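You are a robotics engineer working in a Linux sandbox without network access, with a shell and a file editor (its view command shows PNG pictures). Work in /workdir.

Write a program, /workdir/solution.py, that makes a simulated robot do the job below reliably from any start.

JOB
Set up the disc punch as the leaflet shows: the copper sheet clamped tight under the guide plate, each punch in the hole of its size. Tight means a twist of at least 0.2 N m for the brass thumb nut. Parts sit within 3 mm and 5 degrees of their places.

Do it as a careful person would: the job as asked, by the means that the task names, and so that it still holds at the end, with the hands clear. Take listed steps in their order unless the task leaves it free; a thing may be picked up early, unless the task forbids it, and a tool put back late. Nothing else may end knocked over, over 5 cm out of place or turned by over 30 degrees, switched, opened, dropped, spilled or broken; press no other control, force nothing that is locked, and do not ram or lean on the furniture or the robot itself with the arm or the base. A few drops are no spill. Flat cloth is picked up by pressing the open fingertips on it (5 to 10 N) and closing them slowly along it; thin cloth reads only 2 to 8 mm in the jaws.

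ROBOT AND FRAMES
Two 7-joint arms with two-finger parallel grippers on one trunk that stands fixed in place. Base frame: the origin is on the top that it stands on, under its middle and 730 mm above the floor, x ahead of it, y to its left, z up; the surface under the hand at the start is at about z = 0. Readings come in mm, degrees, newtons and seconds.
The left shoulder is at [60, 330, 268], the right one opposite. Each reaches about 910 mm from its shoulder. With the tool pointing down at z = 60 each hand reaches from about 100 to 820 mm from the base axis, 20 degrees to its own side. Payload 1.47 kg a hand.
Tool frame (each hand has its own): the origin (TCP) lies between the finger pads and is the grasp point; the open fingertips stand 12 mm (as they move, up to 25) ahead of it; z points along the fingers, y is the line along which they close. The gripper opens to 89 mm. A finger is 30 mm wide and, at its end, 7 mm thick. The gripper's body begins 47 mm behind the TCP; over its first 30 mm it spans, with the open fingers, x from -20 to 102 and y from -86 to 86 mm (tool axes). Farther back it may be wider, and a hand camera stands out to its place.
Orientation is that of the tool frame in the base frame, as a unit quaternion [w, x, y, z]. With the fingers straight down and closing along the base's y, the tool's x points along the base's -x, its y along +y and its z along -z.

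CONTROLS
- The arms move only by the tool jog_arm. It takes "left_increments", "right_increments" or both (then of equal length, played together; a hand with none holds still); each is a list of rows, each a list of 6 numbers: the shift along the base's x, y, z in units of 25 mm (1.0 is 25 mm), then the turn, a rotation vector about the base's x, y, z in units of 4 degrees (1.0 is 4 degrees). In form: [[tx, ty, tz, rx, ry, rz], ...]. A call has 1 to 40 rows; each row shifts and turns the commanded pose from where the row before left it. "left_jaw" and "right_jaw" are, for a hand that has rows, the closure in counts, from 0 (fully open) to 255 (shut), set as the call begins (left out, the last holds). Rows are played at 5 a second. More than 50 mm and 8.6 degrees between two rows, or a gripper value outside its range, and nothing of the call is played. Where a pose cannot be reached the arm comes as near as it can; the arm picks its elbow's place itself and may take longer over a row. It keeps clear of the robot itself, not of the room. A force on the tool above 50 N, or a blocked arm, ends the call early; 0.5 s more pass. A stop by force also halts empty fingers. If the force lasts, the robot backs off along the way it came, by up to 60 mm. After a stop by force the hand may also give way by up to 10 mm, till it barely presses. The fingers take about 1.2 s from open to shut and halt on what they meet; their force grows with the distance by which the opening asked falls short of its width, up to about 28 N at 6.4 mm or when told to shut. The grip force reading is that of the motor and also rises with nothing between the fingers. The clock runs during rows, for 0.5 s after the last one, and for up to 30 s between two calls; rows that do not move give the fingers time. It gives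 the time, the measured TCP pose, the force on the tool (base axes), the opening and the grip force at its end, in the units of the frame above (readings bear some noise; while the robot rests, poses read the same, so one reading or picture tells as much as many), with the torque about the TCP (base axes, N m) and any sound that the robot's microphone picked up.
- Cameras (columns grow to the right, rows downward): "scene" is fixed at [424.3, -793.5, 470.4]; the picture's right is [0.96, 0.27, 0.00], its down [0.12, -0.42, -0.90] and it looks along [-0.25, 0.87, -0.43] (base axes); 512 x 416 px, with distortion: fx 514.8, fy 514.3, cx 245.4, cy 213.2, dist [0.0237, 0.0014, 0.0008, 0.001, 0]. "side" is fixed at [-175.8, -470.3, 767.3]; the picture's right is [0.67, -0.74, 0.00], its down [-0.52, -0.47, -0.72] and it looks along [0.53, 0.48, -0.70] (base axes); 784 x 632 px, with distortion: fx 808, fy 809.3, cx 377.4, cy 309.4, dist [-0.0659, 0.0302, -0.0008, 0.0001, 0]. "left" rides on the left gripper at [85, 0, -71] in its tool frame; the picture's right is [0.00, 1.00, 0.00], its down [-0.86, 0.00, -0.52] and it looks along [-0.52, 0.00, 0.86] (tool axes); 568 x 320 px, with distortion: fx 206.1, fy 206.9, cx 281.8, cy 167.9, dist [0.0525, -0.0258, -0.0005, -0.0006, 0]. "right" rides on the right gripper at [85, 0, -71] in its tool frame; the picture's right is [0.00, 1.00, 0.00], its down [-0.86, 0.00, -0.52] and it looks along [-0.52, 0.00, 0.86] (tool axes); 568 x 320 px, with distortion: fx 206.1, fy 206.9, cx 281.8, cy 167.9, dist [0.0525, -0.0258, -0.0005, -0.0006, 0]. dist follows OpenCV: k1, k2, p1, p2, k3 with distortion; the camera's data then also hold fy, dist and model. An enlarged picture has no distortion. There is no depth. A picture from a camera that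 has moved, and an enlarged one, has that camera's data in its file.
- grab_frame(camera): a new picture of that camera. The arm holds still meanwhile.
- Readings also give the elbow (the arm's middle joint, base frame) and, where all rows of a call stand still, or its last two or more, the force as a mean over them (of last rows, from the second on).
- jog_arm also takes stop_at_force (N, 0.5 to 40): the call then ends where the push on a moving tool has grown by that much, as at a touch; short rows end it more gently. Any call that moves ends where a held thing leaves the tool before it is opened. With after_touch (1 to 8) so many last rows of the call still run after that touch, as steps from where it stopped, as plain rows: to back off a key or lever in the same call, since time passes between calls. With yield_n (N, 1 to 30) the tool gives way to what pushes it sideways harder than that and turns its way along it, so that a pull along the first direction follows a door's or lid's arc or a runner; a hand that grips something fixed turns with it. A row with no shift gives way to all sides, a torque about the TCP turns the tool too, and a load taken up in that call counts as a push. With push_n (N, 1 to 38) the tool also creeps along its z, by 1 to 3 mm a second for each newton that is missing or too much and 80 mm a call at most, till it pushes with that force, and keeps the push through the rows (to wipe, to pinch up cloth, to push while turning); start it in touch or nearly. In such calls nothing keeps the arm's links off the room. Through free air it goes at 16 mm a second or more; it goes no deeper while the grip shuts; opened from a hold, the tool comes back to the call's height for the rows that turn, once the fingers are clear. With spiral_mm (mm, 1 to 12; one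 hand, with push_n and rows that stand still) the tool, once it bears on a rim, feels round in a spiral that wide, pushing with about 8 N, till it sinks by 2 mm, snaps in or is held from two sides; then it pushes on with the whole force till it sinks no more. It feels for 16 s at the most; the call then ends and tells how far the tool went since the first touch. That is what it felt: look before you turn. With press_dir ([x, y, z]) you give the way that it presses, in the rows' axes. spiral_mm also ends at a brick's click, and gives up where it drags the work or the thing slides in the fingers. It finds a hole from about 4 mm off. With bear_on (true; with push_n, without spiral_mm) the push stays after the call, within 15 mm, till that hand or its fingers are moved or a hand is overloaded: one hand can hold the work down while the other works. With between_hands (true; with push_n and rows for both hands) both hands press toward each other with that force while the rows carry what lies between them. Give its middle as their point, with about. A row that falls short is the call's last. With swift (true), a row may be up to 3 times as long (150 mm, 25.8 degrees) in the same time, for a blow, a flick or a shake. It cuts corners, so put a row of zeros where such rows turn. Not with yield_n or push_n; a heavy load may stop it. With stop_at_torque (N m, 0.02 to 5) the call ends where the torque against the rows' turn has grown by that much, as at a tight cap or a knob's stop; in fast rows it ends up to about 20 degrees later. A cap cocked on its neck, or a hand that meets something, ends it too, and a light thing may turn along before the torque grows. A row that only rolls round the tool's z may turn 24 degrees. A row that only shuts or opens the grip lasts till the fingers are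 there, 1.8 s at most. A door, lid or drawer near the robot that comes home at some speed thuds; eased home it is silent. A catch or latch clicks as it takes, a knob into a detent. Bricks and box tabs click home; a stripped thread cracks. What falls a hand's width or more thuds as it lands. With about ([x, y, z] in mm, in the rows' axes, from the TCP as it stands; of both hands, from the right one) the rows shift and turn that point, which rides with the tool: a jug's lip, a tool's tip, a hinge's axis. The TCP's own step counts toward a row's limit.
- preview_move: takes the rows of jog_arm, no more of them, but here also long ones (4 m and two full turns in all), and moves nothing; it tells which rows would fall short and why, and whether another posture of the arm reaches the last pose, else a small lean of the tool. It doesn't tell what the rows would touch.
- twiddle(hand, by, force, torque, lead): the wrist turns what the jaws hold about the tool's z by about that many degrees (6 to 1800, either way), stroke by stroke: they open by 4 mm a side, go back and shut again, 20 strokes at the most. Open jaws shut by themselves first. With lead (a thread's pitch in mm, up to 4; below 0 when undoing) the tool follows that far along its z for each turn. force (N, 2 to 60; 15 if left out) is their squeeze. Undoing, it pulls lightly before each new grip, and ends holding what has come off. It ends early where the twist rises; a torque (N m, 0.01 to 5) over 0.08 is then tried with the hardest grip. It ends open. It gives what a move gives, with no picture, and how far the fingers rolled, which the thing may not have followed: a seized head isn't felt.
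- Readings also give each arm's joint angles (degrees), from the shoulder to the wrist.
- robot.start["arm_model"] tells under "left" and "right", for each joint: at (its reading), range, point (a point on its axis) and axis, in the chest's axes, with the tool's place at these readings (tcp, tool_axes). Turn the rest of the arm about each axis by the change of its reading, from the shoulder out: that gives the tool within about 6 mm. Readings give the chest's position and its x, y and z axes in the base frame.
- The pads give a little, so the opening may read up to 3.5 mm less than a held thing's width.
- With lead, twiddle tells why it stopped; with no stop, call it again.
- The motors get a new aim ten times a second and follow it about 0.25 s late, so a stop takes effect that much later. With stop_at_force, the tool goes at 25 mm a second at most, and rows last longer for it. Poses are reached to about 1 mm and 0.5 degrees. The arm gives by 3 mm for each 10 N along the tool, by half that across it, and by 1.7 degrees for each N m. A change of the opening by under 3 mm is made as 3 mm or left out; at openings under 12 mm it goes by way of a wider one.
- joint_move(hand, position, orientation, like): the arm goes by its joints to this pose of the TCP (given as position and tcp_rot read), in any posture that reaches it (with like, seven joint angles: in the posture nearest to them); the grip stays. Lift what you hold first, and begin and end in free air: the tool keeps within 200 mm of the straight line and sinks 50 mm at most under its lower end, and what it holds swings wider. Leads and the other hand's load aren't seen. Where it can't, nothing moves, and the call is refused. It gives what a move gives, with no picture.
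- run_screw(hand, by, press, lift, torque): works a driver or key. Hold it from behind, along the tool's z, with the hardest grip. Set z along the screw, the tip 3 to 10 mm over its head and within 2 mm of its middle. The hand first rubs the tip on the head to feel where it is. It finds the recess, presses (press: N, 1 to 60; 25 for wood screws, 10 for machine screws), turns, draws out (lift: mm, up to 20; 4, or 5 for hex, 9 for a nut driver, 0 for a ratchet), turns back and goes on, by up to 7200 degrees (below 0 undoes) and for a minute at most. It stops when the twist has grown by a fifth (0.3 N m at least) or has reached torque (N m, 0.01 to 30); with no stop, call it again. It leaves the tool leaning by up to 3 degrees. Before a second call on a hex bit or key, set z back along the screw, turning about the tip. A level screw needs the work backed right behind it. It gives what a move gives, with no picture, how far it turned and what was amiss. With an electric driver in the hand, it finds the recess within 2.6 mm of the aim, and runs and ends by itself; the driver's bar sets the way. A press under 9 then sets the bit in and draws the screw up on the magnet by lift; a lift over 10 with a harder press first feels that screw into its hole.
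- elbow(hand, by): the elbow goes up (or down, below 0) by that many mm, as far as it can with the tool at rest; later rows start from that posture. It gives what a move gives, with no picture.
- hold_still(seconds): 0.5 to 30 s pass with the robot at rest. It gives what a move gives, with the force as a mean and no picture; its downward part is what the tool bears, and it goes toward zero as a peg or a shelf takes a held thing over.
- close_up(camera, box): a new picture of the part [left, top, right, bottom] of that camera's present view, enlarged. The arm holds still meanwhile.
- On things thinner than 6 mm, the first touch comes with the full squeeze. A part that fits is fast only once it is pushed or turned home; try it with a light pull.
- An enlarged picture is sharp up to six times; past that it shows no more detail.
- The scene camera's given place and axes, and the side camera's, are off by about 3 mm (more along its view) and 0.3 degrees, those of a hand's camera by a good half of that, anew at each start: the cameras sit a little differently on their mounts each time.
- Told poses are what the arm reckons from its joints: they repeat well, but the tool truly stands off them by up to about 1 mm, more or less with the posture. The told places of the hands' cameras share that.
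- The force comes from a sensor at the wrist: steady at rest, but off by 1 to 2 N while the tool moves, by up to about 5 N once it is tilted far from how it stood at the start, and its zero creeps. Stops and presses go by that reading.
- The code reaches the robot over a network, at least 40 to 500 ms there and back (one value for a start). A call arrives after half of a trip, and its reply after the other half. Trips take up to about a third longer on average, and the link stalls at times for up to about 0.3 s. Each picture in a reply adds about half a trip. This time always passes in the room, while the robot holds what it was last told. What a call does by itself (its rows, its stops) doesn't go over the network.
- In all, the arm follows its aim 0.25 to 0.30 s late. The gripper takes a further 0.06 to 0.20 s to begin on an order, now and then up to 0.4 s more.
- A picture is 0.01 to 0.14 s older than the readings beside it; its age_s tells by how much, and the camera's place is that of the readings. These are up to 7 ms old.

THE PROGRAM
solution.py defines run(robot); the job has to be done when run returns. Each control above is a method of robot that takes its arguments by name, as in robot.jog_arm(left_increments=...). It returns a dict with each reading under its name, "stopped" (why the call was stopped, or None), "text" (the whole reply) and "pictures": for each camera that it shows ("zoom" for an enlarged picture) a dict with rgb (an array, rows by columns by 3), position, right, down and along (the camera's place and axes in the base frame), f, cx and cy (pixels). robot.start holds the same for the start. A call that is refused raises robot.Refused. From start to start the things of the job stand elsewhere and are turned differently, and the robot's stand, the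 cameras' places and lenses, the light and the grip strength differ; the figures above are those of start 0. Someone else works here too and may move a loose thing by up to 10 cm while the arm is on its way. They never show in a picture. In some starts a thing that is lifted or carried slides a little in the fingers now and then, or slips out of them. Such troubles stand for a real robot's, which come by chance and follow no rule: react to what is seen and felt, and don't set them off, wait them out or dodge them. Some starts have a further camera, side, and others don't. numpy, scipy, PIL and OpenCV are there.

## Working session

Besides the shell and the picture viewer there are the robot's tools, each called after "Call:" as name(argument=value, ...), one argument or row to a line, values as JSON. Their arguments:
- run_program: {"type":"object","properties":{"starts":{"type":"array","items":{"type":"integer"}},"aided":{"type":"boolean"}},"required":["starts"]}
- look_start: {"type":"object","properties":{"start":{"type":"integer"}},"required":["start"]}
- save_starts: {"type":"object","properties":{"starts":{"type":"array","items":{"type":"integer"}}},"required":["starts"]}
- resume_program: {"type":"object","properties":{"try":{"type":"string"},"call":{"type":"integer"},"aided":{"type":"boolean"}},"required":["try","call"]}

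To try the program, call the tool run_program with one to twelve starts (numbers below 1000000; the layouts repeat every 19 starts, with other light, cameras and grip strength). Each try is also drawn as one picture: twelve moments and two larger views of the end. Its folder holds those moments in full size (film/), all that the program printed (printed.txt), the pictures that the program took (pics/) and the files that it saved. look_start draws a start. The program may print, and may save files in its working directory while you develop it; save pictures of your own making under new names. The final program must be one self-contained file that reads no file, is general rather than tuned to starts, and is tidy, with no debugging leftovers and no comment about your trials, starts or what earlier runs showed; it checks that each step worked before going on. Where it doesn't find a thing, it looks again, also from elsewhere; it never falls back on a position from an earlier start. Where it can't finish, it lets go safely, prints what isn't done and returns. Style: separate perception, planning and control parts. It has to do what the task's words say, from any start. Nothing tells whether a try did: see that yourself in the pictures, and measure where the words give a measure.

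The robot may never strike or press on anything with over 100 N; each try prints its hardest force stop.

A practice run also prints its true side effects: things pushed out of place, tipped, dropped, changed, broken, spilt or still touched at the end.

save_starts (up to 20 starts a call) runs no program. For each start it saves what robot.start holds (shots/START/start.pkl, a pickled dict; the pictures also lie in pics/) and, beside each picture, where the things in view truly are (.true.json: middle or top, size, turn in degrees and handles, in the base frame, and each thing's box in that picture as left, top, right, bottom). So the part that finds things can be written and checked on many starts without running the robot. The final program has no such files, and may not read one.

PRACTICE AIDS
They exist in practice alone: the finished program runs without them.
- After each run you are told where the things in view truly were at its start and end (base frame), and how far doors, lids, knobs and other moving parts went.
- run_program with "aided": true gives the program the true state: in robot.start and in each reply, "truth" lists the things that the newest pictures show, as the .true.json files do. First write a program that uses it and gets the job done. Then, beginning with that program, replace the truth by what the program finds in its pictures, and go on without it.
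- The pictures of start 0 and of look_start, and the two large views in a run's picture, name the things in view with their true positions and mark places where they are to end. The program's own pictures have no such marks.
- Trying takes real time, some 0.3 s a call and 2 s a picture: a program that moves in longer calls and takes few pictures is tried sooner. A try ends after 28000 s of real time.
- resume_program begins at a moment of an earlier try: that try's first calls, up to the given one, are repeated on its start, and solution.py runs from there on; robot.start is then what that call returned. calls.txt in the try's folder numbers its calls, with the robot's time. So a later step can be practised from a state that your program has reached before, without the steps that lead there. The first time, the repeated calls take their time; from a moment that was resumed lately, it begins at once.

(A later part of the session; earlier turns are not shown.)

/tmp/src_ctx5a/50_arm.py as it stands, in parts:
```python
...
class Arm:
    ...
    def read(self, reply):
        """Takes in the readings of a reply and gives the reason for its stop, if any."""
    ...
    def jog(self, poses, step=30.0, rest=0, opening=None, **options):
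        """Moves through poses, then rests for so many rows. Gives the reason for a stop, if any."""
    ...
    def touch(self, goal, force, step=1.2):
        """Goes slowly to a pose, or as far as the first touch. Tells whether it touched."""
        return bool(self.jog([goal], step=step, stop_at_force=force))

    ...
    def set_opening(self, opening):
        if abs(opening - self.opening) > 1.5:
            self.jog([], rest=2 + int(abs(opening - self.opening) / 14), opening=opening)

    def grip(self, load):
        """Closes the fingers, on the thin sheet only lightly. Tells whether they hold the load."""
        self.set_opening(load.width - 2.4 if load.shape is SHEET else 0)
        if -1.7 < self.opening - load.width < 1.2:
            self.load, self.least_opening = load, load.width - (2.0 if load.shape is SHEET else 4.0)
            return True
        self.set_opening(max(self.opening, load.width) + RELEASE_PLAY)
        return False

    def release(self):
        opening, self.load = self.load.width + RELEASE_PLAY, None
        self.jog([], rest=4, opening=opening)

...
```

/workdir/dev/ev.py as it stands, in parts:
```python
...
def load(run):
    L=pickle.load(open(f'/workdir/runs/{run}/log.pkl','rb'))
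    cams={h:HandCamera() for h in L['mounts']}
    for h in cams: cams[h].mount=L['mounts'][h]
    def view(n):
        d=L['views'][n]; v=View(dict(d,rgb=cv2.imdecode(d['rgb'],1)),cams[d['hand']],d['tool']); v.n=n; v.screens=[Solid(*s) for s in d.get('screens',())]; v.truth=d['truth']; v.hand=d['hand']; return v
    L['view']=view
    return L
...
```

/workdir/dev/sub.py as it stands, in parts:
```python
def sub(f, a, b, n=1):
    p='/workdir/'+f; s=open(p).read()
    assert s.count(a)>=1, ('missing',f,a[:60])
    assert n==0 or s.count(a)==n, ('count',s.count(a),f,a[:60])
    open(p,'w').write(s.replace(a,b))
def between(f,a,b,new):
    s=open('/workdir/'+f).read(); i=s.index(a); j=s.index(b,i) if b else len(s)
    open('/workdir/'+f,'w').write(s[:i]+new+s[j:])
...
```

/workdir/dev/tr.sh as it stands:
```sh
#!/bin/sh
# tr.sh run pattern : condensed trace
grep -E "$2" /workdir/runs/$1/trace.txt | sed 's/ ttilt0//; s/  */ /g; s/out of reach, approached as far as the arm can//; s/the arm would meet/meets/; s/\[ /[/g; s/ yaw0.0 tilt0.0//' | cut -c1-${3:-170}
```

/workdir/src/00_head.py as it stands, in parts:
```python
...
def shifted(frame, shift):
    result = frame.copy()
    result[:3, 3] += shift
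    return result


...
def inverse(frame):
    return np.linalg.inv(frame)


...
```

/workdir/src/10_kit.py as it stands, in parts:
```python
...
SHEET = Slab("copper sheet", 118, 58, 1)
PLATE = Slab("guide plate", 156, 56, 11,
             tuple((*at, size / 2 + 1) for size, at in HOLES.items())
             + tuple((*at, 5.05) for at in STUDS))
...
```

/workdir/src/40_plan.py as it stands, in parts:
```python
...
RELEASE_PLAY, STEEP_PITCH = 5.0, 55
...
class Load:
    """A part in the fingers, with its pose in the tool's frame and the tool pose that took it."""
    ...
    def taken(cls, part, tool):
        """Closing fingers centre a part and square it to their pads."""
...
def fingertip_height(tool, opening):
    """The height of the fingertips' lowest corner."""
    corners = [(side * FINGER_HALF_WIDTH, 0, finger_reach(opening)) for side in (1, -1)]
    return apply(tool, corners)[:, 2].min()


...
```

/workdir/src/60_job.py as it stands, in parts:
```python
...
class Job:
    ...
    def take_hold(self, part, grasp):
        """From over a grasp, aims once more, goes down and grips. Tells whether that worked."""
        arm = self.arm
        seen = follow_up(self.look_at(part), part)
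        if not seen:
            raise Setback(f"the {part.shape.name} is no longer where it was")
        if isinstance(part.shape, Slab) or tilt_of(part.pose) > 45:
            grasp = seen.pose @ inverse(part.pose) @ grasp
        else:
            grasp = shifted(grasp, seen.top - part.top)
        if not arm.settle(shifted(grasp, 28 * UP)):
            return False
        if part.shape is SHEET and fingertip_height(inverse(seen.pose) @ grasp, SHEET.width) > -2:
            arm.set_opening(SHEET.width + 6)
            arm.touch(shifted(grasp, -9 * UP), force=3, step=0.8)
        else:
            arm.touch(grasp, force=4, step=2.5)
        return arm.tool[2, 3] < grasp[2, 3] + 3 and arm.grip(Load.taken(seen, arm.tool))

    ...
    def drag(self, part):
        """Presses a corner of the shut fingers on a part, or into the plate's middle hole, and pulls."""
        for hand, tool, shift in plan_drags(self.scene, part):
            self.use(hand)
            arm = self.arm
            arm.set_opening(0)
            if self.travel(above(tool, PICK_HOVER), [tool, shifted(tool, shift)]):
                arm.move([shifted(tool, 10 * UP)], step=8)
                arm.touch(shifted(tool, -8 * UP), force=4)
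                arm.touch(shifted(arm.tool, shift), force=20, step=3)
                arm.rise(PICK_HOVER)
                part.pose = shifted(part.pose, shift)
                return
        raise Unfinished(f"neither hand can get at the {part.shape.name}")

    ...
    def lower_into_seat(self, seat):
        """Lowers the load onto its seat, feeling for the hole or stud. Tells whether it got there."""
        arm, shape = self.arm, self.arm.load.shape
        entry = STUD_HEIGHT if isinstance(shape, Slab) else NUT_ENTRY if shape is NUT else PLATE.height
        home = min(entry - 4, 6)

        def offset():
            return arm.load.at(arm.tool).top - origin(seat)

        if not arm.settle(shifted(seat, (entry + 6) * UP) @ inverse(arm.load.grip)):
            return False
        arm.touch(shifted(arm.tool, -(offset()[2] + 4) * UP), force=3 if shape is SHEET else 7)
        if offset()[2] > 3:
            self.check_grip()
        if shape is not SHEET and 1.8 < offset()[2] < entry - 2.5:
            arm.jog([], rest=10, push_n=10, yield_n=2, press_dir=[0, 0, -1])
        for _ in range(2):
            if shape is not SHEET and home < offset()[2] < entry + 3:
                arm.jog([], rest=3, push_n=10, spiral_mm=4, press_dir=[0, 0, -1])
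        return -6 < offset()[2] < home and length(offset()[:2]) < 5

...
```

```bash
cd /workdir && cat src/20_see.py src/30_find.py
```

```text
# ======================================================================================
# Perception
# ======================================================================================


class HandCamera:
    """A camera on a gripper. Its mount is corrected once it has been calibrated."""

    FOCAL, CENTRE, SIZE = np.array([206.1, 206.9]), np.array([281.8, 167.9]), np.array([568, 320])
    NOMINAL = pose((85.25, 0, -71), (0, -31.14, 0)) @ level((0, 0, 0), 90)

    def __init__(self):
        self.mount = self.NOMINAL

    def box_around(self, tool, point, radius):
        """The part of the camera's frame that shows a ball about the point."""
        local = apply(inverse(tool @ self.mount), point)
        half = self.FOCAL[1] * radius * length(local) / local[2] ** 2
        half = np.clip(half / self.SIZE[1], 1 / 12, 1 / 2) * self.SIZE
        middle = np.clip(self.CENTRE + self.FOCAL * local[:2] / local[2], half, self.SIZE - half)
        return [int(edge) for edge in (*(middle - half), *(middle + half))]


class View:
    """An enlarged picture, and where the tool stood when it was taken."""

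    def __init__(self, picture, camera, tool):
        self.rgb = cv2.GaussianBlur(picture["rgb"].astype(np.float32), (0, 0), 0.8)
        self.focal, self.centre = picture["f"], np.array([picture["cx"], picture["cy"]])
        self.camera, self.tool, self.screens = camera, tool, ()

    @property
    def pose(self):
        return self.tool @ self.camera.mount

    def from_tool(self):
        """The same view with the tool's frame in place of the base frame."""
        view = self.past([replace(solid, pose=inverse(self.tool) @ solid.pose) for solid in self.screens])
        view.tool = np.eye(4)
        return view

    def past(self, screens):
        """The same view, in which no edges are looked for behind these solids."""
        view = copy.copy(self)
        view.screens = screens
        return view

    def unhidden(self, points):
        if not (self.screens and len(points)):
            return np.ones(len(points), bool)
        sight = origin(self.pose) - points
        reach = np.linspace(0, min(160, length(sight).min()), 40)
        rays = points + reach[:, None, None] * unit(sight)
        middle, radius = rays.mean(axis=1), length(np.ptp(points, axis=0))
        near = (solid for solid in self.screens if solid.distance(middle).min() < radius)
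        return np.all([np.ones(len(points)), *(solid.distance(rays).min(axis=0) > 1.5 for solid in near)], axis=0)

    def pixels(self, local):
        return self.centre + self.focal * local[..., :2] / np.maximum(local[..., 2:], 1.0)

    def project(self, points):
        return self.pixels(apply(inverse(self.pose), points))

    def inside(self, pixels):
        return ((pixels >= 1) & (pixels <= np.array(self.rgb.shape[1::-1]) - 2)).all(axis=-1)

    def shows(self, point):
        return self.inside(self.project(point))

    def scale(self, point):
        """Pixels for each mm at the point."""
        return self.focal / max(apply(inverse(self.pose), point)[2], 20.0)

    def colours(self, pixels):
        return cv2.remap(self.rgb, pixels.astype(np.float32), None, cv2.INTER_LINEAR,
                         borderMode=cv2.BORDER_REPLICATE)

    def trace(self, outline, frame):
        """The rows of an outline that fall in the picture, their pixels and their normals."""
        to_camera = inverse(self.pose) @ frame
        rows = outline(origin(inverse(to_camera)))
        rows = rows[self.inside(self.pixels(apply(to_camera, rows[:, :3])))]
        rows = rows[self.unhidden(apply(frame, rows[:, :3]))]
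        pixels = self.pixels(apply(to_camera, rows[:, :3]))
        along = unit(self.pixels(apply(to_camera, rows[:, :3] + 0.1 * rows[:, 3:6])) - pixels)
        return rows, pixels, along[:, ::-1] * [-1, 1]

    @cached_property
    def relative(self):
        """Colours as shares of the picture's middle colour, which takes out light and cast."""
        return (self.rgb + 2) / np.median(self.rgb[::4, ::4] + 2, axis=(0, 1))

    @cached_property
    def black(self):
        tone = 1.75 * self.relative[..., 0] - 0.75 * self.relative[..., 2]
        stroke = 2 * int(self.focal / 250) + 3
        brush = cv2.getStructuringElement(cv2.MORPH_ELLIPSE, (stroke, stroke))
        return ramp(cv2.morphologyEx(tone, cv2.MORPH_OPEN, brush), 0.8, 0.35)

    @cached_property
    def brass(self):
        glare = 0.5 * ramp(self.rgb[..., 1], 180, 220)
        return np.maximum(ramp(self.relative[..., 2] / self.relative[..., 1], 0.72, 0.56), glare)

    @cached_property
    def copper(self):
        glare = 0.5 * ramp(self.rgb[..., 0], 215, 245)
        return np.maximum(ramp(self.relative[..., 0] / self.relative[..., 1], 1.18, 1.36), glare)

    @cached_property
    def pale(self):
        return np.log(self.relative[..., 2])


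def ramp(values, zero, one):
    return np.clip((values - zero) / (one - zero), 0, 1).astype(np.float32)


class Chart:
    """A grid over the table, onto which views are drawn as if all stood at one height."""

    def __init__(self, low, high, step):
        self.low, self.step = np.array(low[:2], float), step
        self.size = tuple(int(n) for n in (np.array(high[:2]) - self.low) / step + 1)

    @classmethod
    def around(cls, point, radius, step):
        return cls(point[:2] - radius, point[:2] + radius, step)

    def point(self, column, row, z):
        return np.r_[self.low + self.step * np.array([column, row]), z]

    def draw(self, view, image, z):
        to_camera = inverse(view.pose) @ pose(self.point(0, 0, z))
        lens = np.array([[view.focal, 0, view.centre[0]], [0, view.focal, view.centre[1]], UP])
        warp = lens @ (to_camera[:3, [0, 1, 3]] * [self.step, self.step, 1])
        return cv2.warpPerspective(image, warp, self.size, borderValue=np.nan,
                                   flags=cv2.INTER_LINEAR | cv2.WARP_INVERSE_MAP)

    def merge(self, views, feature, z, doubt=0.0):
        """The views' mean of a feature, less doubt times their spread; 0 where under two see it."""
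        layers = np.array([self.draw(view, getattr(view, feature), z) for view in views])
        count = np.isfinite(layers).sum(axis=0)
        layers = np.nan_to_num(layers, copy=False)
        mean = layers.sum(axis=0) / np.maximum(count, 1)
        spread = np.sqrt(np.maximum((layers ** 2).sum(axis=0) / np.maximum(count, 1) - mean ** 2, 0))
        return np.where(count >= 2, mean - doubt * spread, 0).astype(np.float32)


def find_spots(views, feature, chart, heights, least):
    """Small lumps of a colour on which the views agree: (strength, point), strongest first."""
    def blurred(layer, sigma):
        return cv2.GaussianBlur(layer, (0, 0), sigma / chart.step)

    layers = (np.maximum(chart.merge(views, feature, z, doubt=0.8), 0) for z in heights)
    volume = np.array([blurred(layer, 4.5) - blurred(layer, 18) for layer in layers])
    volume = ndimage.gaussian_filter1d(volume, 0.7, axis=0, mode="nearest")
    window = 2 * int(9 / chart.step) + 1
    peaks = (volume == ndimage.maximum_filter(volume, (9, window, window))) & (volume > least)
    spots = [(volume[k, row, column], chart.point(column, row, heights[k]))
             for k, row, column in np.argwhere(peaks)]
    return sorted(spots, key=lambda spot: -spot[0])


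def stencil(slab, margin, step):
    """The slab from above, as 1 on 0."""
    x, y = np.meshgrid(*(step * np.arange(-n, n + 1) for n in
                         (int((side / 2 + margin) / step) for side in (slab.length, slab.width))))
    depth = np.minimum(slab.length / 2 - abs(x), slab.width / 2 - abs(y))
    for hole_x, hole_y, radius in slab.holes:
        depth = np.minimum(depth, np.hypot(x - hole_x, y - hole_y) - radius)
    return ramp(depth, -step, step)


def find_pattern(chart, layer, pattern, z, yaws, count):
    """The poses at which a pattern is most like a chart's layer: (likeness, pose), best first."""
    side = int(np.hypot(*chart.size))
    found = []
    for yaw in yaws:
        turn = cv2.getRotationMatrix2D(np.array(chart.size) / 2, float(yaw), 1)
        turn[:, 2] += (side - np.array(chart.size)) / 2
        turned = cv2.warpAffine(layer, turn, (side, side))
        turned[::2, ::2] += 0.2  # keeps featureless areas from scoring
        likeness = cv2.matchTemplate(turned, pattern, cv2.TM_CCOEFF_NORMED)
        for _ in range(count):
            _, best, _, corner = cv2.minMaxLoc(likeness)
            middle = np.r_[corner + (np.array(pattern.shape[::-1]) - 1) / 2, 1]
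            found.append((best, level(chart.point(*cv2.invertAffineTransform(turn) @ middle, z), yaw)))
            cv2.circle(likeness, corner, int(50 / chart.step), -1, -1)
    kept = []
    for best, frame in sorted(found, key=lambda match: -match[0]):
        if all(length(origin(frame) - origin(other)) > 50 for _, other in kept):
            kept.append((best, frame))
    return kept[:count]


@dataclass
class Edges:
    """Where a view shows edges near the points of an outline."""

    view: View
    points: np.ndarray
    normals: np.ndarray
    pixels: np.ndarray
    weights: np.ndarray

    @classmethod
    def find(cls, view, outline, frame, reach):
        """Searches up to reach mm to both sides of the outline."""
        rows, pixels, normals = view.trace(outline, frame)
        points, dark = rows[:, :3], rows[:, 6:] > 0
        if not len(rows):
            return cls(view, points, normals, pixels, np.zeros(0))
        span = max(3, round(reach * view.scale(origin(frame))))
        offsets = np.arange(-span - 2, span + 3)
        colours = view.colours(pixels[:, None] + normals[:, None] * offsets[:, None])
        change = colours[:, 2:] - colours[:, :-2]
        strength = length(change) / (colours.mean(axis=(1, 2)) + 30)[:, None]
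        strength[dark & (change.sum(axis=2) < 0)] *= 0.1
        before, here, after = strength[:, :-2], strength[:, 1:-1], strength[:, 2:]
        offsets = offsets[2:-2]
        merit = np.sqrt(here) * np.exp(-0.7 * (offsets / span) ** 2) * (here >= before) * (here > after)
        best = np.arange(len(rows)), merit.argmax(axis=1)
        bend = np.minimum(before[best] - 2 * here[best] + after[best], -1e-6)
        shift = offsets[best[1]] + np.clip((before[best] - after[best]) / (2 * bend), -0.5, 0.5)
        weights = ramp(here[best], 0.03, 0.13) * (merit[best] > 0)
        return cls(view, points, normals, pixels + normals * shift[:, None], weights)

    def misses(self, frame, mount_error=np.eye(4)):
        """How far, in pixels, the edges lie from the outline at this pose."""
        local = apply(inverse(self.view.pose @ mount_error) @ frame, self.points)
        return ((self.view.pixels(local) - self.pixels) * self.normals).sum(axis=1)


def freedom(xy=5.0, z=0.0, tilt=0.0, yaw=0.0, mount=0.0):
    """How far a fit may be expected to change a pose (six numbers) and the camera's mount (six)."""
    return np.array([xy, xy, z, tilt, tilt, yaw] + [mount] * 3 + [mount / 10] * 3)


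def fit(views, outline, frame, free, reaches=(3, 2, 1, 0.6)):
    """Lays an outline on the edges that the views show. Gives its pose and the mount's error."""
    def decode(x):
        change = np.zeros(12)
        change[free > 0] = x * free[free > 0]
        moved = pose(origin(frame) + change[:3], change[3:6]) @ shifted(frame, -origin(frame))
        return moved, pose(change[6:9], change[9:])

    def misses(x):
        state = decode(x)
        return np.concatenate([each.misses(*state) for each in edges])

    x = np.zeros(np.count_nonzero(free))
    for reach in reaches if views else ():
        moved, error = decode(x)
        edges = [Edges.find(view, outline, view.pose @ inverse(view.pose @ error) @ moved, reach)
                 for view in views]
        trust = np.concatenate([each.weights for each in edges])
        tolerance = max(0.7, 0.4 * reach * np.mean([view.scale(origin(moved)) for view in views]))
        start = misses(x)
        slopes = np.array([misses(x + 1e-3 * axis) - start for axis in np.eye(len(x))]).T / 1e-3
        step = np.zeros_like(x)
        for width in tolerance * np.array([2, 1, 1]):
            weighted = slopes.T * trust / (width ** 2 + (start + slopes @ step) ** 2)
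            step = -np.linalg.solve(weighted @ slopes + 4 * np.eye(len(x)), weighted @ start + 4 * x)
        x = x + step
    return decode(x)


def agreement(views, outline, frame):
    """The share of an outline that lies on edges in the views, each of which may be a little off."""
    found = total = 0.0
    for view in views:
        edges, scale = Edges.find(view, outline, frame, 1.0), view.scale(origin(frame))
        misses = edges.misses(frame) + scale * lattice((0.6, 0.6), 0.2) @ edges.normals.T
        found += (np.exp(-(misses / max(1.1, 0.35 * scale)) ** 2) @ edges.weights).max()
        total += len(edges.weights)
    return found / max(total, 25 + 25 * min(len(views), 3))


def fitted(views, shape, frame, free, reaches=(3, 2, 1, 0.6)):
    frame, _ = fit(views, shape.outline, frame, free, reaches)
    share = agreement(views, shape.outline, frame)
    return Part(shape, frame, share ** 2 if shape is SHEET else share)  # half the sheet's edges fit the die


@cache
def lattice(radii, step):
    """Shifts on a grid that reaches so far along each axis."""
    axes = (step * np.arange(-round(radius / step), round(radius / step) + 1) for radius in radii)
    return np.array(list(itertools.product(*axes)))


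def searched(views, shape, frame, shifts, step):
    """The shape at that one of the shifts, a step apart, at which its outline has the most contrast."""
    scores, count = np.zeros(len(shifts)), 0
    for view in views:
        rows, pixels, normals = view.trace(shape.outline, frame)
        if not len(rows):
            continue
        moves = view.project(origin(frame) + shifts) - view.project(origin(frame))
        across = normals * max(1.0, 0.8 * step * view.scale(origin(frame)))
        outer, inner = (view.colours(moves[:, None] + (pixels + side * across)) for side in (1, -1))
        change = outer - inner
        contrast = np.where(rows[:, 6] > 0, change @ ONES, np.abs(change) @ ONES)
        contrast /= (outer + inner) @ ONES + 120
        scores += np.clip(contrast, 0, np.where(rows[:, 6] > 0, 0.2, 0.1)).sum(axis=1)
        count += len(rows)
    return Part(shape, shifted(frame, shifts[scores.argmax()]), scores.max() / max(count, 60))


def ranked(parts):
    return sorted(parts, key=lambda part: -part.quality)


def best_of(parts):
    return ranked(parts)[0]


TABLE = Chart((-20, -520), (640, 340), 2.5)
WIDE_REACH = (6, 4, 3, 2, 1, 0.6)
CERTAIN, SURE, LIKELY, FAINT = 0.62, 0.52, 0.44, 0.28  # shares of its outline that show of a part


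def find_die(views):
    """The die has the guide plate's holes, but a dark base shows at both of its ends."""
    matches = find_pattern(TABLE, TABLE.merge(views, "pale", DIE.height),
                           stencil(DIE, 0, TABLE.step), DIE.height, range(0, 360, 5), 2)

    def base_shows(frame):
        ends = apply(frame, [(-90, 0, 0), (90, 0, 0)])
        return np.mean([Chart.around(end, 6, 2).merge(views, "black", DIE_BASE.height).mean()
                        for end in ends])

    frames = [frame for likeness, frame in matches if likeness > 0.65 and base_shows(frame) > 0.25]
    if not frames:
        return None
    return fitted(views, DIE, max(frames, key=base_shows), freedom(yaw=3), WIDE_REACH)


def find_leaflet(views, die):
    """The pose of the middle of the leaflet's foot, which stands behind the die."""
    expected = apply(die.pose, (0, 110, 0))
    chart = Chart.around(expected, np.array([90, 340]), 2.0)
    card = stencil(Slab("leaflet", LEAFLET_WIDTH, 40, 0), 20, chart.step)[:16]
    yaws = yaw_of(die.pose) + np.arange(-12, 12.1, 1.0)
    likeness, frame = find_pattern(chart, chart.merge(views, "pale", 0), card, 0, yaws, 1)[0]
    return frame @ pose((0, 5, 0)) if likeness > 0.4 else None


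def slab_guesses(views, shape, heights):
    """Rough poses at which the sheet or the guide plate may lie, likeliest first."""
    feature, margin, turn = ("copper", 10, 180) if shape is SHEET else ("pale", 0, 360)
    pattern = stencil(shape, margin, TABLE.step)
    guesses = [Part(shape, frame, likeness) for z in heights for likeness, frame in
               find_pattern(TABLE, TABLE.merge(views, feature, z), pattern, z, range(0, turn, 5), 2)]
    return ranked(guess for guess in guesses if guess.quality > 0.5)


def mark(shape, attitude):
    """The colour by which a round part shows from above, and the point of the part where that lies."""
    if shape is NUT:
        return "brass", -4 * UP
    return ("black", -Punch.cap / 2 * UP) if tilt_of(attitude) < 135 else ("pale", -Punch.height * UP)


def spot_of(part):
    """The point by which a part is found."""
    return part.top if isinstance(part.shape, Slab) else apply(part.pose, mark(part.shape, part.pose)[1])


def kin(shape):
    return PUNCHES.values() if isinstance(shape, Punch) else (shape,)


def round_guesses(views, shape, heights, attitude=UPRIGHT, chart=TABLE):
    colour, point = mark(shape, attitude)
    return [Part(shape, shifted(attitude, spot - apply(attitude, point)), strength)
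            for strength, spot in find_spots(views, colour, chart, heights, 0.17)]


def identify_upright(views, guess, radii=(9, 9, 0)):
    """The upright part, of the guess's kind but of any size, that fits best near the guess."""
    views = [view for view in views if view.shows(guess.top)]
    rough = ranked(searched(views, shape, guess.pose, lattice(radii, 1.5), 1.5) for shape in kin(guess.shape))
    return best_of(fitted(views, part.shape, part.pose, freedom(z=3)) for part in rough[:3])


def attitudes(tilts):
    """Turns that tip an upright part by these angles, to all sides."""
    for tilt in tilts:
        count = max(1, round(20 * np.sin(np.radians(tilt))))
        yield from (pose(turn=tilt * direction(360 * k / count)) for k in range(count))


def identify_fallen(views, guess):
    """The round part, in any attitude, that fits best near the guess."""
    shape, spot = guess.shape, spot_of(guess)

    def doubt(near):
        buried = any(solid.distance(spot_of(near)) < 4 for solid in views[0].screens)
        return 0.3 * buried + length(near.top - guess.top) / 80 - near.quality

    nearby = round_guesses(views, shape, np.arange(2, spot[2] + 35, 3.0), guess.pose, Chart.around(spot, 42, 1.5))
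    tilts = (0, 25, 50, 70, 90, 115, 150, 180) if shape is NUT else range(0, 181, 18)
    starts = (pose(spot_of(near)) @ turn @ pose(-mark(shape, guess.pose)[1])
              for near in sorted(nearby or [guess], key=doubt)[:2] for turn in attitudes(tilts))
    rough = ranked(searched(views, shape, start, lattice((4, 4, 6), 2), 2) for start in starts)
    free = freedom(z=4, tilt=12, yaw=12)
    best = best_of(fitted(views, shape, part.pose, free, (3, 3, 2, 1.5, 1, 0.6)) for part in [guess, *rough[:18]])
    return best_of(fitted(views, other, best.pose, free) for other in kin(shape))


def identify_slab(views, guess):
    """The slab, flat or tilted and with either face up, that fits best near the guess."""
    shape, free = guess.shape, freedom(z=8, tilt=8, yaw=5)
    best = fitted(views, shape, guess.pose, free, WIDE_REACH)
    for face, spin in itertools.product(faces(shape), (0, 180) if shape.holes else (0,)):
        if best.quality < 0.75:
            start = guess.pose @ face @ level((0, 0, 0), spin)
            rough = ranked(searched(views, shape, start @ turn, lattice((9, 9, 12), 3), 3)
                           for turn in attitudes((0, 12, 24, 36)))
            best = best_of([best] + [fitted(views, shape, part.pose, free, WIDE_REACH) for part in rough[:8]])
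    return best


def identify(views, guess):
    """The part that fits best to what close views show at a guess."""
    if isinstance(guess.shape, Slab):
        part = identify_slab(views, guess)
    else:
        part = identify_upright(views, Part(guess.shape, level(guess.top)), (6, 6, 3))
        if part.quality < CERTAIN or abs(part.bottom - 2.5) > 5:
            fallen = identify_fallen(views, guess)
            if fallen.quality > part.quality + (0 if tilt_of(fallen.pose) > 30 else 0.1):
                part = fallen
    if tilt_of(part.pose) < (2 if isinstance(part.shape, Slab) else 7):
        upright = level(part.top, yaw_of(part.pose))
        part = fitted(views, part.shape, upright, freedom(z=2, yaw=1), (1.5, 1, 0.6))
    if part.bottom < 2:
        part.pose = shifted(part.pose, -part.bottom * UP)
    return part if part.quality > LIKELY else None


def follow_up(view, part):
    """The part as one close view shows it, or None unless it is still about where it was."""
    start = searched([view], part.shape, part.pose, lattice((4, 4, 0), 1.0), 1.0).pose
    seen = fitted([view], part.shape, start, freedom(xy=2, z=0.5, yaw=2), (1.5, 1, 0.6))
    unmoved = length(seen.top - part.top) < 2.5
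    return seen if seen.quality > (FAINT if unmoved else LIKELY) else None


def seen_again(views, part):
    """A part that has been put on, as the views show it, or None. Its neighbours may hide much of it."""
    seen = fitted(views, part.shape, part.pose, freedom(xy=1, z=2, yaw=2), (2.5, 2, 1, 0.6))
    return seen if seen.quality > FAINT else None


def work_error(views, work):
    """How far the die or the guide plate shows from where it is, as the arm errs at each pose in its own way."""
    seen = fitted(views, work.shape, work.pose, freedom(xy=1, z=0.6, yaw=0.5), (2.5, 2, 1.5, 1, 0.6))
    return seen.pose @ inverse(work.pose) if seen.quality > LIKELY else np.eye(4)


def grip_seen(view, shape, grip):
    """A held part's pose in the tool's frame. It can only have sunk and turned between the pads."""
    def outline(eye):
        rows = shape.outline(eye)
        between_pads = np.abs(rows[:, :3] @ grip[1, :3]) < shape.width / 2 - 0.8
        past_pads = ~between_pads & (length(apply(grip, rows[:, :3])[:, ::2]) > 28)
        return np.vstack([rows[between_pads], rows[past_pads][::2]])

    def fitted_from(start, free):
        frame, _ = fit(views, outline, start, np.pad(free, (0, 6)), (1.5, 1, 0.6))
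        turned = length(turn_of(frame @ inverse(grip)))
        return Part(shape, frame, agreement(views, outline, frame) - min(turned, 10) / 150)

    views, down, pads = [view.from_tool()], -view.tool[2, :3], pose(20 * UP)
    kept = fitted_from(grip, [0.7, 0.3, 0.6, 0, 0, 0])
    slides = np.outer(np.arange(-6, 26), down)[:, None] + lattice((1, 0, 0), 1.0)

    def best_turned(turns):
        rough = (searched(views, shape, pads @ pose(turn=(0, turn, 0)) @ inverse(pads) @ grip,
                          slides.reshape(-1, 3), 1.0) for turn in turns)
        return best_of(fitted_from(part.pose, [0.7, 0.3, 2, 0, 3, 0]) for part in rough)

    slid = best_turned(range(-30, 31, 3))
    if max(slid.quality, kept.quality) < LIKELY:
        slid = best_turned(range(-80, 81, 4))
    return slid if slid.quality > max(kept.quality + 0.08, FAINT + 0.1) else kept
```

```bash
cd /workdir && ls; ls dev; ls runs 2>/dev/null | tail -30; cat dev/tc.sh; cat dev/harness.py | head -120
```

```text
__pycache__
dev
pics
runs
shots
solution.py
src
start0
v
_cfg.py
_resume.py
build.sh
col.py
ev.py
geo.py
geo2.py
harness.py
lib0.py
lint.py
list_truth.py
look1.py
mkresume.py
only_slabs.py
pr.sh
sabot.py
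sub.py
survey0.py
t_common.py
t_fall.py
t_grip.py
t_id.py
t_mount.py
t_moved.py
t_nut.py
t_plan.py
t_plan2.py
t_probe.py
t_punch.py
t_rank.py
t_reid.py
t_stale.py
t_survey.py
t_x.py
tc.sh
tile.py
tr.sh
x1.py
x_ped.py
x_reach.py
x_sheet.py
024_start17
024_start18
024_start5
024_start8
024_start9
025_start0
025_start10
025_start13
025_start18
025_start2
025_start4
026_start32
026_start37
027_start32
028_start32
029_start18
030_start0
031_start4
032_start18
033_start0
034_start20
034_start22
034_start24
034_start26
034_start27
034_start30
034_start33
034_start35
035_start20
036_start20
#!/bin/sh
# tc.sh run [pattern] [width]: condensed trace, previews folded
/workdir/dev/tr.sh $1 "${2:-.}" ${3:-125} | grep -v "elbow\|work_error" | awk '{if($0 ~ /preview/){n++} else {if(n>0)print "  (" n " previews)"; n=0; print}}'


# ---------------- development harness ----------------
import pickle as _pk, time as _tm, traceback as _tb
np.set_printoptions(precision=1, suppress=True, linewidth=200)
_L = dict(t=0, truth=None, calls=0, views=[], events=[], job=None)
def _P(p): return 'None' if p is None else f"{p.shape.name} {p.top} yaw{yaw_of(p.pose):.1f} tilt{tilt_of(p.pose):.1f} q{p.quality:.2f}"
def _T(T): return f"{origin(T)} h{tool_angles(T)[0]:.0f} p{tool_angles(T)[1]:.0f}"
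def _say(*a): print(f"[{_L['calls']}|{_L['t']:.0f}]", *a, flush=True)
def _truth(shape, near):
    key = {10:'ten m',12:'twelve',14:'fourteen',16:'sixteen',19:'nineteen',22:'twenty-two',25:'twenty-five'}.get(shape.width) if isinstance(shape,Punch) else shape.name
    ts = [t for t in (_L['truth'] or []) if key in t['name']]
    return min(ts, key=lambda t: length(near - t['centre'])) if ts else None
def _err(p):
    t = p and _truth(p.shape, p.middle)
    return f"err{p.middle - t['centre']} ttilt{t.get('tilt',0)}" if t else ''
class _Robot:
    def __init__(s, r): s._r = r; s.start = r.start; s.Refused = r.Refused
    def __getattr__(s, n):
        f = getattr(s._r, n)
        def g(**k):
            if _L['calls'] > _G.get('_MAX', 1500): raise RuntimeError('call cap')
            r = f(**k); _L['calls'] += 1; _L['t'] = r.get('time', _L['t']); _L['truth'] = r.get('truth', _L['truth']); 
            if 'left_position' in r and n != 'preview_move': _L['prev'] = _L.get('last', r); _L['last'] = r
            if n == 'preview_move' and 'fall short' in r['text']: _say('  preview', r['text'][r['text'].index('fall short'):][10:130])
            if n in ('twiddle','elbow') or 'push_n' in k:
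                h = _L['job'].arm.hand
                _say(' ', n, {a:b for a,b in k.items() if a in('torque','spiral_mm')}, r[h+'_position'], (r['stopped'] or '').split('): ')[-1][:60], r.get('fingers rolled',''), r.get(f'the {h} tool went since the first touch',''))
            if n == 'jog_arm' and 'short' in r['text']: _say('  JOG', [l for l in r['text'].split('\n') if 'short' in l])
            snd = [l for l in r['text'].split('\n') if 'sound' in l or 'heard' in l]
            if snd: _say('  SOUND', snd)
            return r
        return g
def _wrap(owner, name, show):
    f = owner[name] if isinstance(owner, dict) else getattr(owner, name)
    def g(*a, **k):
        r = f(*a, **k); m = show(r, *a, **k)
        if m: _say(name, m)
        return r
    owner.__setitem__(name, g) if isinstance(owner, dict) else setattr(owner, name, g)
def _keep(r, v, picture, camera, tool):
    v.n = len(_L['views']); _L['views'].append(dict(rgb=cv2.imencode('.png',picture['rgb'])[1], f=picture['f'], cx=picture['cx'], cy=picture['cy'], tool=tool, hand=_L['job'].arm.hand, truth=_L['truth'], call=_L['calls']))
def _ev(kind, views, shape, frame, r):
    _L['events'].append((kind, [v.n for v in views], shape.name, frame.copy(), r and (r.shape.name, r.pose.copy(), r.quality)))
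    for v in views: _L['views'][v.n]['screens'] = [(s.pose, tuple(s.half), s.round) for s in v.screens]
    return f"#{len(_L['events'])-1} "
_G = globals()
_wrap(View, '__init__', _keep)
_wrap(_G, 'identify', lambda r, vs, g: _ev('identify', vs, g.shape, g.pose, r) + f"{g.top} -> {_P(r)} {_err(r)}")
_wrap(_G, 'follow_up', lambda r, v, p: _ev('follow', [v], p.shape, p.pose, r) + (f"d{r.top - p.top} q{r.quality:.2f} {_err(r)}" if r else 'NONE exp' + _err(p)))
_wrap(_G, 'grip_seen', lambda r, v, s, g: _ev('grip', [v], s, g, r) + f"{origin(g)} d{r.top - origin(g)} turn{turn_of(r.pose @ inverse(g))[1]:.1f} q{r.quality:.2f} {_err(Part(s, v.tool @ r.pose))}")
_wrap(_G, 'work_error', lambda r, vs, w: _ev('work', vs, w.shape, w.pose, Part(w.shape, r @ w.pose)) + f"d{origin(r @ w.pose) - w.top} {yaw_of(r):.1f}")
_wrap(Job, 'calibrate', lambda r, j: f"{j.arm.hand} {_P(j.scene.die)} mount{origin(j.arm.camera.mount) - origin(HandCamera.NOMINAL)}")
_wrap(Job, 'count_parts', lambda r, j, vs: _ev('survey', vs, DIE, j.scene.die.pose, None) + ' '.join(f"{p.shape.name[:5]}:{p.quality:.2f}" for p in j.scene.loose) + f" missing {[s.name for s in j.missing()]}")
_wrap(Arm, 'grip', lambda r, a, l, **k: f"{r} {a.hand} {l.shape.name} {_T(a.tool)} w{a.opening} f{_L['last'][a.hand+'_grip_force']}")
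_wrap(Job, 'lower_into_seat', lambda r, j, t: f"{r} {_T(j.arm.tool)} off{j.arm.load.at(j.arm.tool).top - origin(t)}")
_wrap(Job, 'drag', lambda r, j, p: _P(p) + ' ' + _T(j.arm.tool))
_wrap(Job, 'set_down', lambda r, j: _P(j.scene.loose[-1]))
_wrap(Arm, 'touch', lambda r, a, goal, force, **k: r and a.tool[2,3]-goal[2,3] > (6 if a.load else 1) and f"gap {a.tool[2,3]-goal[2,3]:.1f} {_L['last'][a.hand+'_wrist_force']} was {_L['prev'][a.hand+'_wrist_force']} {_L['last']['stopped'][:22]}")
_wrap(Job, 'take_hold', lambda r, j, p, g: not r and f"FAILED {j.arm.hand} {_T(g)} at {_T(j.arm.tool)}")
_L['chk'] = []
_wrap(_G, 'seen_again', lambda r, vs, p: _L['chk'].append((_ev('again', vs, p.shape, p.pose, r), f"{p.shape.name[:2]}:" + (f"{r.quality:.2f}/{length(r.top-p.top):.1f}" if r else 'NONE'))) if len(vs) > 1 else _ev('seat', vs, p.shape, p.pose, r) + (f"d{r.top - p.top} q{r.quality:.2f}" if r else 'NONE') + ' exp' + _err(p))
def _chk(r, j):
    c, _L['chk'] = _L['chk'], []
    return (c[0][0] if c else '') + ' '.join(x[1] for x in c) + f" done {len(j.done)}"
_wrap(Job, 'check_work', _chk)
def _plain(p): return (p.shape.name, p.pose.tolist())
_L['snaps'] = {}
def _snap(j):
    s = j.scene
    _L['snaps'][_L['calls']] = dict(die=_plain(s.die), leaflet=s.leaflet.tolist(), holders={k.name: [_plain(p) for p in v] for k, v in s.holders.items()},
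        loose=[_plain(p) for p in s.loose], done={STEPS.index(k): _plain(v) for k, v in j.done.items()}, tight=j.tight, scenery=np.array(j.scenery).tolist(),
        mounts={h: a.camera.mount.tolist() for h, a in j.arms.items()}, seen={h: v.tolist() for h, v in j.die_seen_by.items()}, hand=j.arm.hand)
def _restore(j, d):
    SH = {s.name: s for s in (DIE, SHEET, PLATE, NUT, REST, REST_BAR, STAND, *PUNCHES.values())}
    P = lambda t: Part(SH[t[0]], np.array(t[1]))
    j.done = {STEPS[k]: P(v) for k, v in d['done'].items()}
    j.scene = Scene(P(d['die']), np.array(d['leaflet']), {SH[k]: [P(p) for p in v] for k, v in d['holders'].items()}, [P(p) for p in d['loose']], list(j.done.values()))
    j.tight, j.scenery, j.arm = d['tight'], list(np.array(d['scenery'])), j.arms[d['hand']]
    for h, a in j.arms.items(): a.camera.mount = np.array(d['mounts'][h]); j.die_seen_by[h] = np.array(d['seen'][h])
_install = Job.install
def _inst(j, step, *a, **k):
    _L['job'].arm.robot.hold_still(seconds=0.5); _snap(j); _say('INSTALL', step.shape.name); return _install(j, step, *a, **k)
Job.install = _inst
_wrap(Job, '__init__', lambda r, j, robot: _L.update(job=j))
_run = run
SETBACKS_ALLOWED = 6
def run(robot):
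    try: _run(_Robot(robot))
    except Exception: _b.print(_tb.format_exc()[-400:])
    j = _L['job']
    _pk.dump(dict(views=_L['views'], events=_L['events'], mounts={h: a.camera.mount for h, a in j.arms.items()}, leaflet=j.scene and j.scene.leaflet, snaps=_L["snaps"]), open('log.pkl', 'wb'))
    print(f"cpu {_tm.process_time():.0f}s")
import builtins as _b
_out = open('trace.txt', 'w')
def print(*a, **k):
    _b.print(*a, file=_out, flush=True)
    if not k and 'sabotage' not in str(a[0]): _b.print(f"[{_L['calls']}]", str(a[0])[:130])
```

```bash
cd /workdir && grep -h "grip .* copper" runs/0[2-3]*/trace.txt runs/0[2-3]*/*/trace.txt 2>/dev/null | awk '{print $3, $(NF-2), $(NF-1), $NF}' | sort | uniq -c | sort -k4 | awk '{printf "%s | ", $0} END {print ""}' | tr -s ' '; cat dev/sabot.py; cat dev/_cfg.py; cat dev/only_slabs.py; cat dev/x_sheet.py
```

```text
 15 grip in its place. | 1 True p-0 w56.6 f2.2 | 1 True p-0 w56.6 f2.5 | 1 True p-0 w56.6 f2.7 | 1 True p0 w56.6 f2.8 | 1 True p0 w56.6 f3.0 | 1 True p-0 w56.6 f3.1 | 1 True p0 w56.6 f3.1 | 1 True p0 w56.6 f3.5 | 1 True p-0 w56.6 f3.6 | 1 True p0 w56.9 f1.5 | 1 True p30 w56.9 f1.5 | 1 True p0 w57.4 f3.2 | 1 True p-0 w57.4 f3.3 | 2 True p-0 w57.4 f3.8 | 1 True p-0 w57.4 f4.1 | 1 True p-0 w57.4 f4.4 | 1 True p-0 w57.9 f7.9 | 1 True p0 w58.0 f4.2 | 1 left p0 w58.0 f4.3 | 1 True p-15 w58.0 f4.4 | 1 True p0 w58.0 f4.5 | 2 True p-0 w58.0 f4.5 | 2 True p0 w58.0 f4.6 | 1 True p-0 w58.0 f4.7 | 1 right p0 w58.0 f4.7 | 1 left p0 w58.0 f4.8 | 1 right p-0 w58.0 f5.0 | 2 True p-0 w58.0 f5.0 | 2 True p-15 w58.0 f5.0 | 1 True p-15 w58.0 f5.1 | 1 True p0 w58.0 f5.2 | 1 True p-0 w58.0 f5.7 | 1 True p-0 w58.0 f5.9 | 1 True p12 w58.0 f6.5 | 1 True p-0 w58.0 f7.1 | 1 True p-0 w58.0 f7.3 | 1 True p0 w58.0 f7.3 | 1 True p0 w58.0 f7.5 |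 1 True p-13 w58.0 f7.7 | 1 True p0 w58.0 f7.7 | 1 True p0 w58.0 f7.9 | 1 True p-15 w58.0 f8.3 | 1 True p-0 w58.0 f8.8 | 2 True p0 w58.1 f4.2 | 1 left p0 w58.1 f4.3 | 1 True p-0 w58.1 f4.4 | 1 True p-0 w58.1 f4.6 | 1 left p-0 w58.1 f4.7 | 1 True p-0 w58.1 f4.8 | 2 True p-0 w58.1 f4.9 | 1 True p0 w58.1 f6.0 | 1 left p-0 w58.1 f7.3 | 1 True p-25 w58.1 f7.4 | 1 True p0 w58.1 f7.4 | 1 True p15 w58.5 f9.6 | 1 True p9 w58.8 f6.2 | 1 True p2 w58.8 f7.9 | 1 False p-13 w62.4 f0.0 | 1 False p-0 w62.7 f0.0 | 1 False p-0 w62.8 f0.0 | 1 False p-25 w62.8 f0.0 | 2 False p-0 w62.8 f0.1 | 1 False p-0 w62.8 f0.2 | 1 False p-25 w62.8 f0.2 | 1 False p-15 w63.2 f0.0 | 1 False p30 w63.2 f0.0 | 1 False p-0 w63.2 f0.1 | 1 False p-13 w63.2 f0.1 | 1 False p-34 w63.2 f0.1 | 1 False p15 w63.2 f0.1 | 1 False p15 w63.2 f0.2 | 1 False p15 w63.2 f0.9 | 1 False p-15 w63.5 f0.0 | 2 False p-0 w63.5 f0.0 | 1 False p-15 w63.5 f0.1 | 1 False p15 w63.5 f0.1 | 1 False p0 w63.5 f0.2 | 1 False p1 w63.5 f0.2 | 1 False p15 w63.5 f0.7 | 1 False p15 w63.8 f0.0 | 1 False p0 w63.8 f0.1 | 1 False p-1 w64.8 f0.2 | 1 False p-14 w65.2 f0.4 | 1 False p-14 w65.6 f0.0 | 1 False p14 w66.0 f0.2 | 

# ---------------- sabotage: drops parts ----------------
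SETBACKS_ALLOWED = 22
_S = dict(rng=None, dropped=set(), step=None, plan=None)
_DROP = globals().get('_DROP', lambda i, rng: rng.random() < (0.7 if i < 2 else 0.5))
def _let_go(arm, where):
    load, arm.load = arm.load, None
    _say('SABOTAGE', load.shape.name, where, _T(arm.tool))
    return load
_pick0 = Job.pick
def _pick(j, part, step):
    if _S['rng'] is None: _S['rng'] = np.random.default_rng(int(abs(j.scene.die.top[0]) * 1e4) + globals().get('_SEED', 0))
    if not _pick0(j, part, step): return False
    rng = _S['rng']
    if step not in _S['dropped']:
        _S['dropped'].add(step)
        if _DROP(STEPS.index(step), rng):
            if rng.random() < 0.3:
                load = _let_go(j.arm, 'lift'); j.arm.jog([], rest=4, opening=load.width + 4)
                raise Setback('sabotage')
            _S['plan'] = rng.uniform(0.05, 0.9)
    return True
Job.pick = _pick
_move0 = Arm.move
def _move(a, poses, **k):
    if a.load and _S['plan'] and len(poses) > 2:
        n = max(1, int(_S['plan'] * (len(poses) - 1))); _S['plan'] = None
        _move0(a, poses[:n], **k)
        load = _let_go(a, f'route {n}/{len(poses)}')
        if isinstance(load.shape, Slab): a.jog([], rest=4, opening=load.width + 4)
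        else: a.jog(poses[n:n + 3], opening=load.width + 4)
        raise Setback('sabotage')
    return _move0(a, poses, **k)
Arm.move = _move
_inst1 = Job.install
def _inst2(j, step):
    global STEPS
    try: _inst1(j, step)
    except Unfinished as e:
        print('GIVEUP ' + str(e))
        if isinstance(step.shape, Slab): raise
        j.free_hand(); _S.setdefault('skip', set()).add(step)
def _inst3(j, step):
    if step not in _S.get('skip', ()): _inst2(j, step)
Job.install = _inst3
Job.tighten = lambda j: setattr(j, 'tight', True)
_ltd = Job.left_to_do
Job.left_to_do = lambda j: _ltd(j)[len(_S.get('skip', ())):]
_DROP=lambda i,rng: True; _SEED=1

_inst_o = Job.install
def _inst_only(j, step):
    if not isinstance(step.shape, Slab): raise Unfinished('test over')
    _inst_o(j, step)
Job.install = _inst_only

def _work(j):
    j.get_bearings(); step = STEPS[0]
    part = j.locate(step); j.pick(part, step); arm = j.arm
    target = level((400, 60, 1), 0)
    T = placements(j.scene, arm.hand, arm.load, shifted(target, 9*UP), (0,180))[0][1]
    j.travel(shifted(T, 40*UP)); arm.move([T], step=8); part = Part(SHEET, shifted(T @ arm.load.grip, -9*UP)); arm.release(); j.scene.loose.append(part)
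    for push, squeeze, pitch in ((6,2.4,0),(12,2.4,0),(25,2.4,0),(12,4.5,0),(25,4.5,0),(12,2.4,20),(25,2.4,20),(25,4.5,20),(25,7,0)):
        T = part.pose @ grip_pose((0,0), -1, 58, 0, pitch)
        if T[:3,0] @ arm.tool[:3,0] < 0: T = part.pose @ grip_pose((0,0), -1, 58, 180, pitch)
        arm.move([shifted(T, 55*UP)], opening=72, rest=3)
        v = j.look_at(part); p = fitted([v], SHEET, part.pose, freedom(yaw=3), WIDE_REACH); T = p.pose @ inverse(part.pose) @ T; part.pose = p.pose
        arm.move([shifted(T, 8*UP)], opening=63, rest=3, step=10)
        arm.touch(shifted(T, -6*UP), force=4, step=0.8); z0 = arm.tool[2,3]
        arm.jog([], rest=8, push_n=push, bear_on=True, press_dir=[0,0,-1]); z1 = arm.tool[2,3]
        arm.jog([], rest=8, push_n=push, bear_on=True, press_dir=[0,0,-1], opening=58-squeeze)
        R = lambda: f"z{arm.tool[2,3]:.1f} w{arm.opening} f{_L['last'][arm.hand+'_grip_force']} Fz{_L['last'][arm.hand+'_wrist_force'][2]}"
        a = R(); stop = arm.jog([shifted(T, 12*UP)], step=2, rest=10); j.look_at(part)
        _b.print(push, squeeze, pitch, f"{z0:.1f} {z1:.1f}", a, '->', R(), stop[-25:], _truth(SHEET, part.top)['centre'], _truth(SHEET, part.top).get('tilt'))
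        arm.jog([shifted(T, 2*UP)], step=2); arm.set_opening(66)
Job.work = _work
```

```bash
cd /workdir && grep "grip True .* copper" runs/0*/trace.txt | grep -v "w58.[01]" | cut -c1-150
```

```text
runs/025_start0/trace.txt:[87|170] grip True left copper sheet [225.  176.6  31.1] h69 p-0 w57.9 f7.9
runs/025_start10/trace.txt:[157|344] grip True right copper sheet [282.5  58.   24.4] h-78 p9 w58.8 f6.2
runs/034_start22/trace.txt:[631|1427] grip True left copper sheet [420.  -67.   45.9] h90 p2 w58.8 f7.9
runs/034_start24/trace.txt:[636|1278] grip True right copper sheet [385.3  84.3  26.1] h-142 p0 w56.9 f1.5
runs/034_start24/trace.txt:[703|1398] grip True left copper sheet [359.7  64.3  31.4] h-140 p30 w56.9 f1.5
runs/034_start26/trace.txt:[210|414] grip True right copper sheet [363.6 108.4  48. ] h-110 p-0 w57.4 f3.3
runs/034_start26/trace.txt:[341|682] grip True left copper sheet [364.5 107.3  48.7] h69 p-0 w57.4 f4.1
runs/034_start26/trace.txt:[457|900] grip True left copper sheet [363.4 107.4  48.4] h69 p-0 w57.4 f4.4
runs/034_start26/trace.txt:[574|1120] grip True left copper sheet [362.5 109.2  48.5] h69 p0 w56.6 f3.1
runs/034_start26/trace.txt:[691|1341] grip True left copper sheet [362.2 109.9  48.7] h69 p-0 w56.6 f3.6
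runs/034_start26/trace.txt:[808|1568] grip True left copper sheet [360.4 110.   48.6] h69 p-0 w57.4 f3.8
runs/034_start26/trace.txt:[922|1802] grip True left copper sheet [360.  111.1  48.3] h70 p0 w56.6 f3.5
runs/034_start26/trace.txt:[1045|2056] grip True left copper sheet [362.2 110.4  48.5] h-110 p0 w57.4 f3.2
runs/034_start26/trace.txt:[1159|2284] grip True left copper sheet [362.  111.5  48.6] h-110 p-0 w56.6 f2.2
runs/034_start26/trace.txt:[1273|2511] grip True left copper sheet [362.2 111.3  48.4] h-110 p0 w56.6 f3.0
runs/034_start26/trace.txt:[1390|2736] grip True left copper sheet [365.2 109.4  48.6] h-110 p0 w56.6 f2.8
runs/034_start26/trace.txt:[1507|2972] grip True left copper sheet [362.7 110.8  48.4] h-109 p-0 w57.4 f3.8
runs/034_start26/trace.txt:[1621|3197] grip True left copper sheet [363.1 110.6  48.4] h-109 p-0 w56.6 f2.5
runs/034_start26/trace.txt:[1738|3421] grip True left copper sheet [363.7 110.3  48.4] h-109 p-0 w56.6 f2.7
runs/034_start26/trace.txt:[1872|3696] grip True left copper sheet [366.9 110.9  48.1] h-108 p-0 w56.6 f3.1
runs/034_start26/trace.txt:[1998|3940] grip True left copper sheet [367.4 110.6  45.6] h75 p15 w58.5 f9.6
```

```bash
cd /workdir && cp -r src /tmp/src_ctx6a && python - <<'E'
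exec(open('/workdir/dev/sub.py').read())
between(A, "    def grip(self, load):", "    def release(self):", '''    def press(self, force, poses=(), **options):
        """Bears down with a force, at rest or while moving through poses."""
        self.jog(poses, push_n=force, press_dir=[0, 0, -1], **options)

    def grip(self, load, lies_flat=False):
        """Closes the fingers, on the thin sheet only lightly. Tells whether they hold the load."""
        aim, give, loss = (load.width - 2.4, 0.45, 2.0) if load.shape is SHEET else (0, 1.7, 4.0)
        if lies_flat:
            self.press(6, rest=6, bear_on=True)
            self.press(6, rest=8, bear_on=True, opening=aim)
        else:
            self.set_opening(aim)
        if -give < self.opening - load.width < 1.2:
            self.load, self.least_opening = load, load.width - loss
            return True
        self.set_opening(max(self.opening, load.width) + RELEASE_PLAY)
        return False

''')
sub(J, '''        if part.shape is SHEET and fingertip_height(inverse(seen.pose) @ grasp, SHEET.width) > -2:
            arm.set_opening(SHEET.width + 6)
''', '''        lies_flat = part.shape is SHEET and fingertip_height(inverse(seen.pose) @ grasp, SHEET.width) > -2
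        if lies_flat:
            arm.set_opening(SHEET.width + RELEASE_PLAY)
''')
sub(J, "arm.grip(Load.taken(seen, arm.tool))", "arm.grip(Load.taken(seen, arm.tool), lies_flat)")
sub(J, "arm.jog([], rest=10, push_n=10, yield_n=2, press_dir=[0, 0, -1])", "arm.press(10, rest=10, yield_n=2)")
sub(J, "arm.jog([], rest=3, push_n=10, spiral_mm=4, press_dir=[0, 0, -1])", "arm.press(10, rest=3, spiral_mm=4)")
sub(J, '''                arm.touch(shifted(arm.tool, shift), force=20, step=3)
''', '''                if part.shape is PLATE:
                    arm.touch(shifted(arm.tool, shift), force=20, step=3)
                else:
                    arm.press(6, [shifted(arm.tool, shift)], step=3)
''')
E
cat dev/sub.py; grep -n "def grip" -A16 src/50_arm.py
```

```text
def sub(f, a, b, n=1):
    p='/workdir/'+f; s=open(p).read()
    assert s.count(a)>=1, ('missing',f,a[:60])
    assert n==0 or s.count(a)==n, ('count',s.count(a),f,a[:60])
    open(p,'w').write(s.replace(a,b))
def between(f,a,b,new):
    s=open('/workdir/'+f).read(); i=s.index(a); j=s.index(b,i) if b else len(s)
    open('/workdir/'+f,'w').write(s[:i]+new+s[j:])
K,S,F,P,A,J=['src/'+n+'.py' for n in '10_kit 20_see 30_find 40_plan 50_arm 60_job'.split()]; H='dev/harness.py'; G='src/00_head.py'
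104:    def grip(self, load, lies_flat=False):
105-        """Closes the fingers, on the thin sheet only lightly. Tells whether they hold the load."""
106-        aim, give, loss = (load.width - 2.4, 0.45, 2.0) if load.shape is SHEET else (0, 1.7, 4.0)
107-        if lies_flat:
108-            self.press(6, rest=6, bear_on=True)
109-            self.press(6, rest=8, bear_on=True, opening=aim)
110-        else:
111-            self.set_opening(aim)
112-        if -give < self.opening - load.width < 1.2:
113-            self.load, self.least_opening = load, load.width - loss
114-            return True
115-        self.set_opening(max(self.opening, load.width) + RELEASE_PLAY)
116-        return False
117-
118-    def release(self):
119-        opening, self.load = self.load.width + RELEASE_PLAY, None
120-        self.jog([], rest=4, opening=opening)
```

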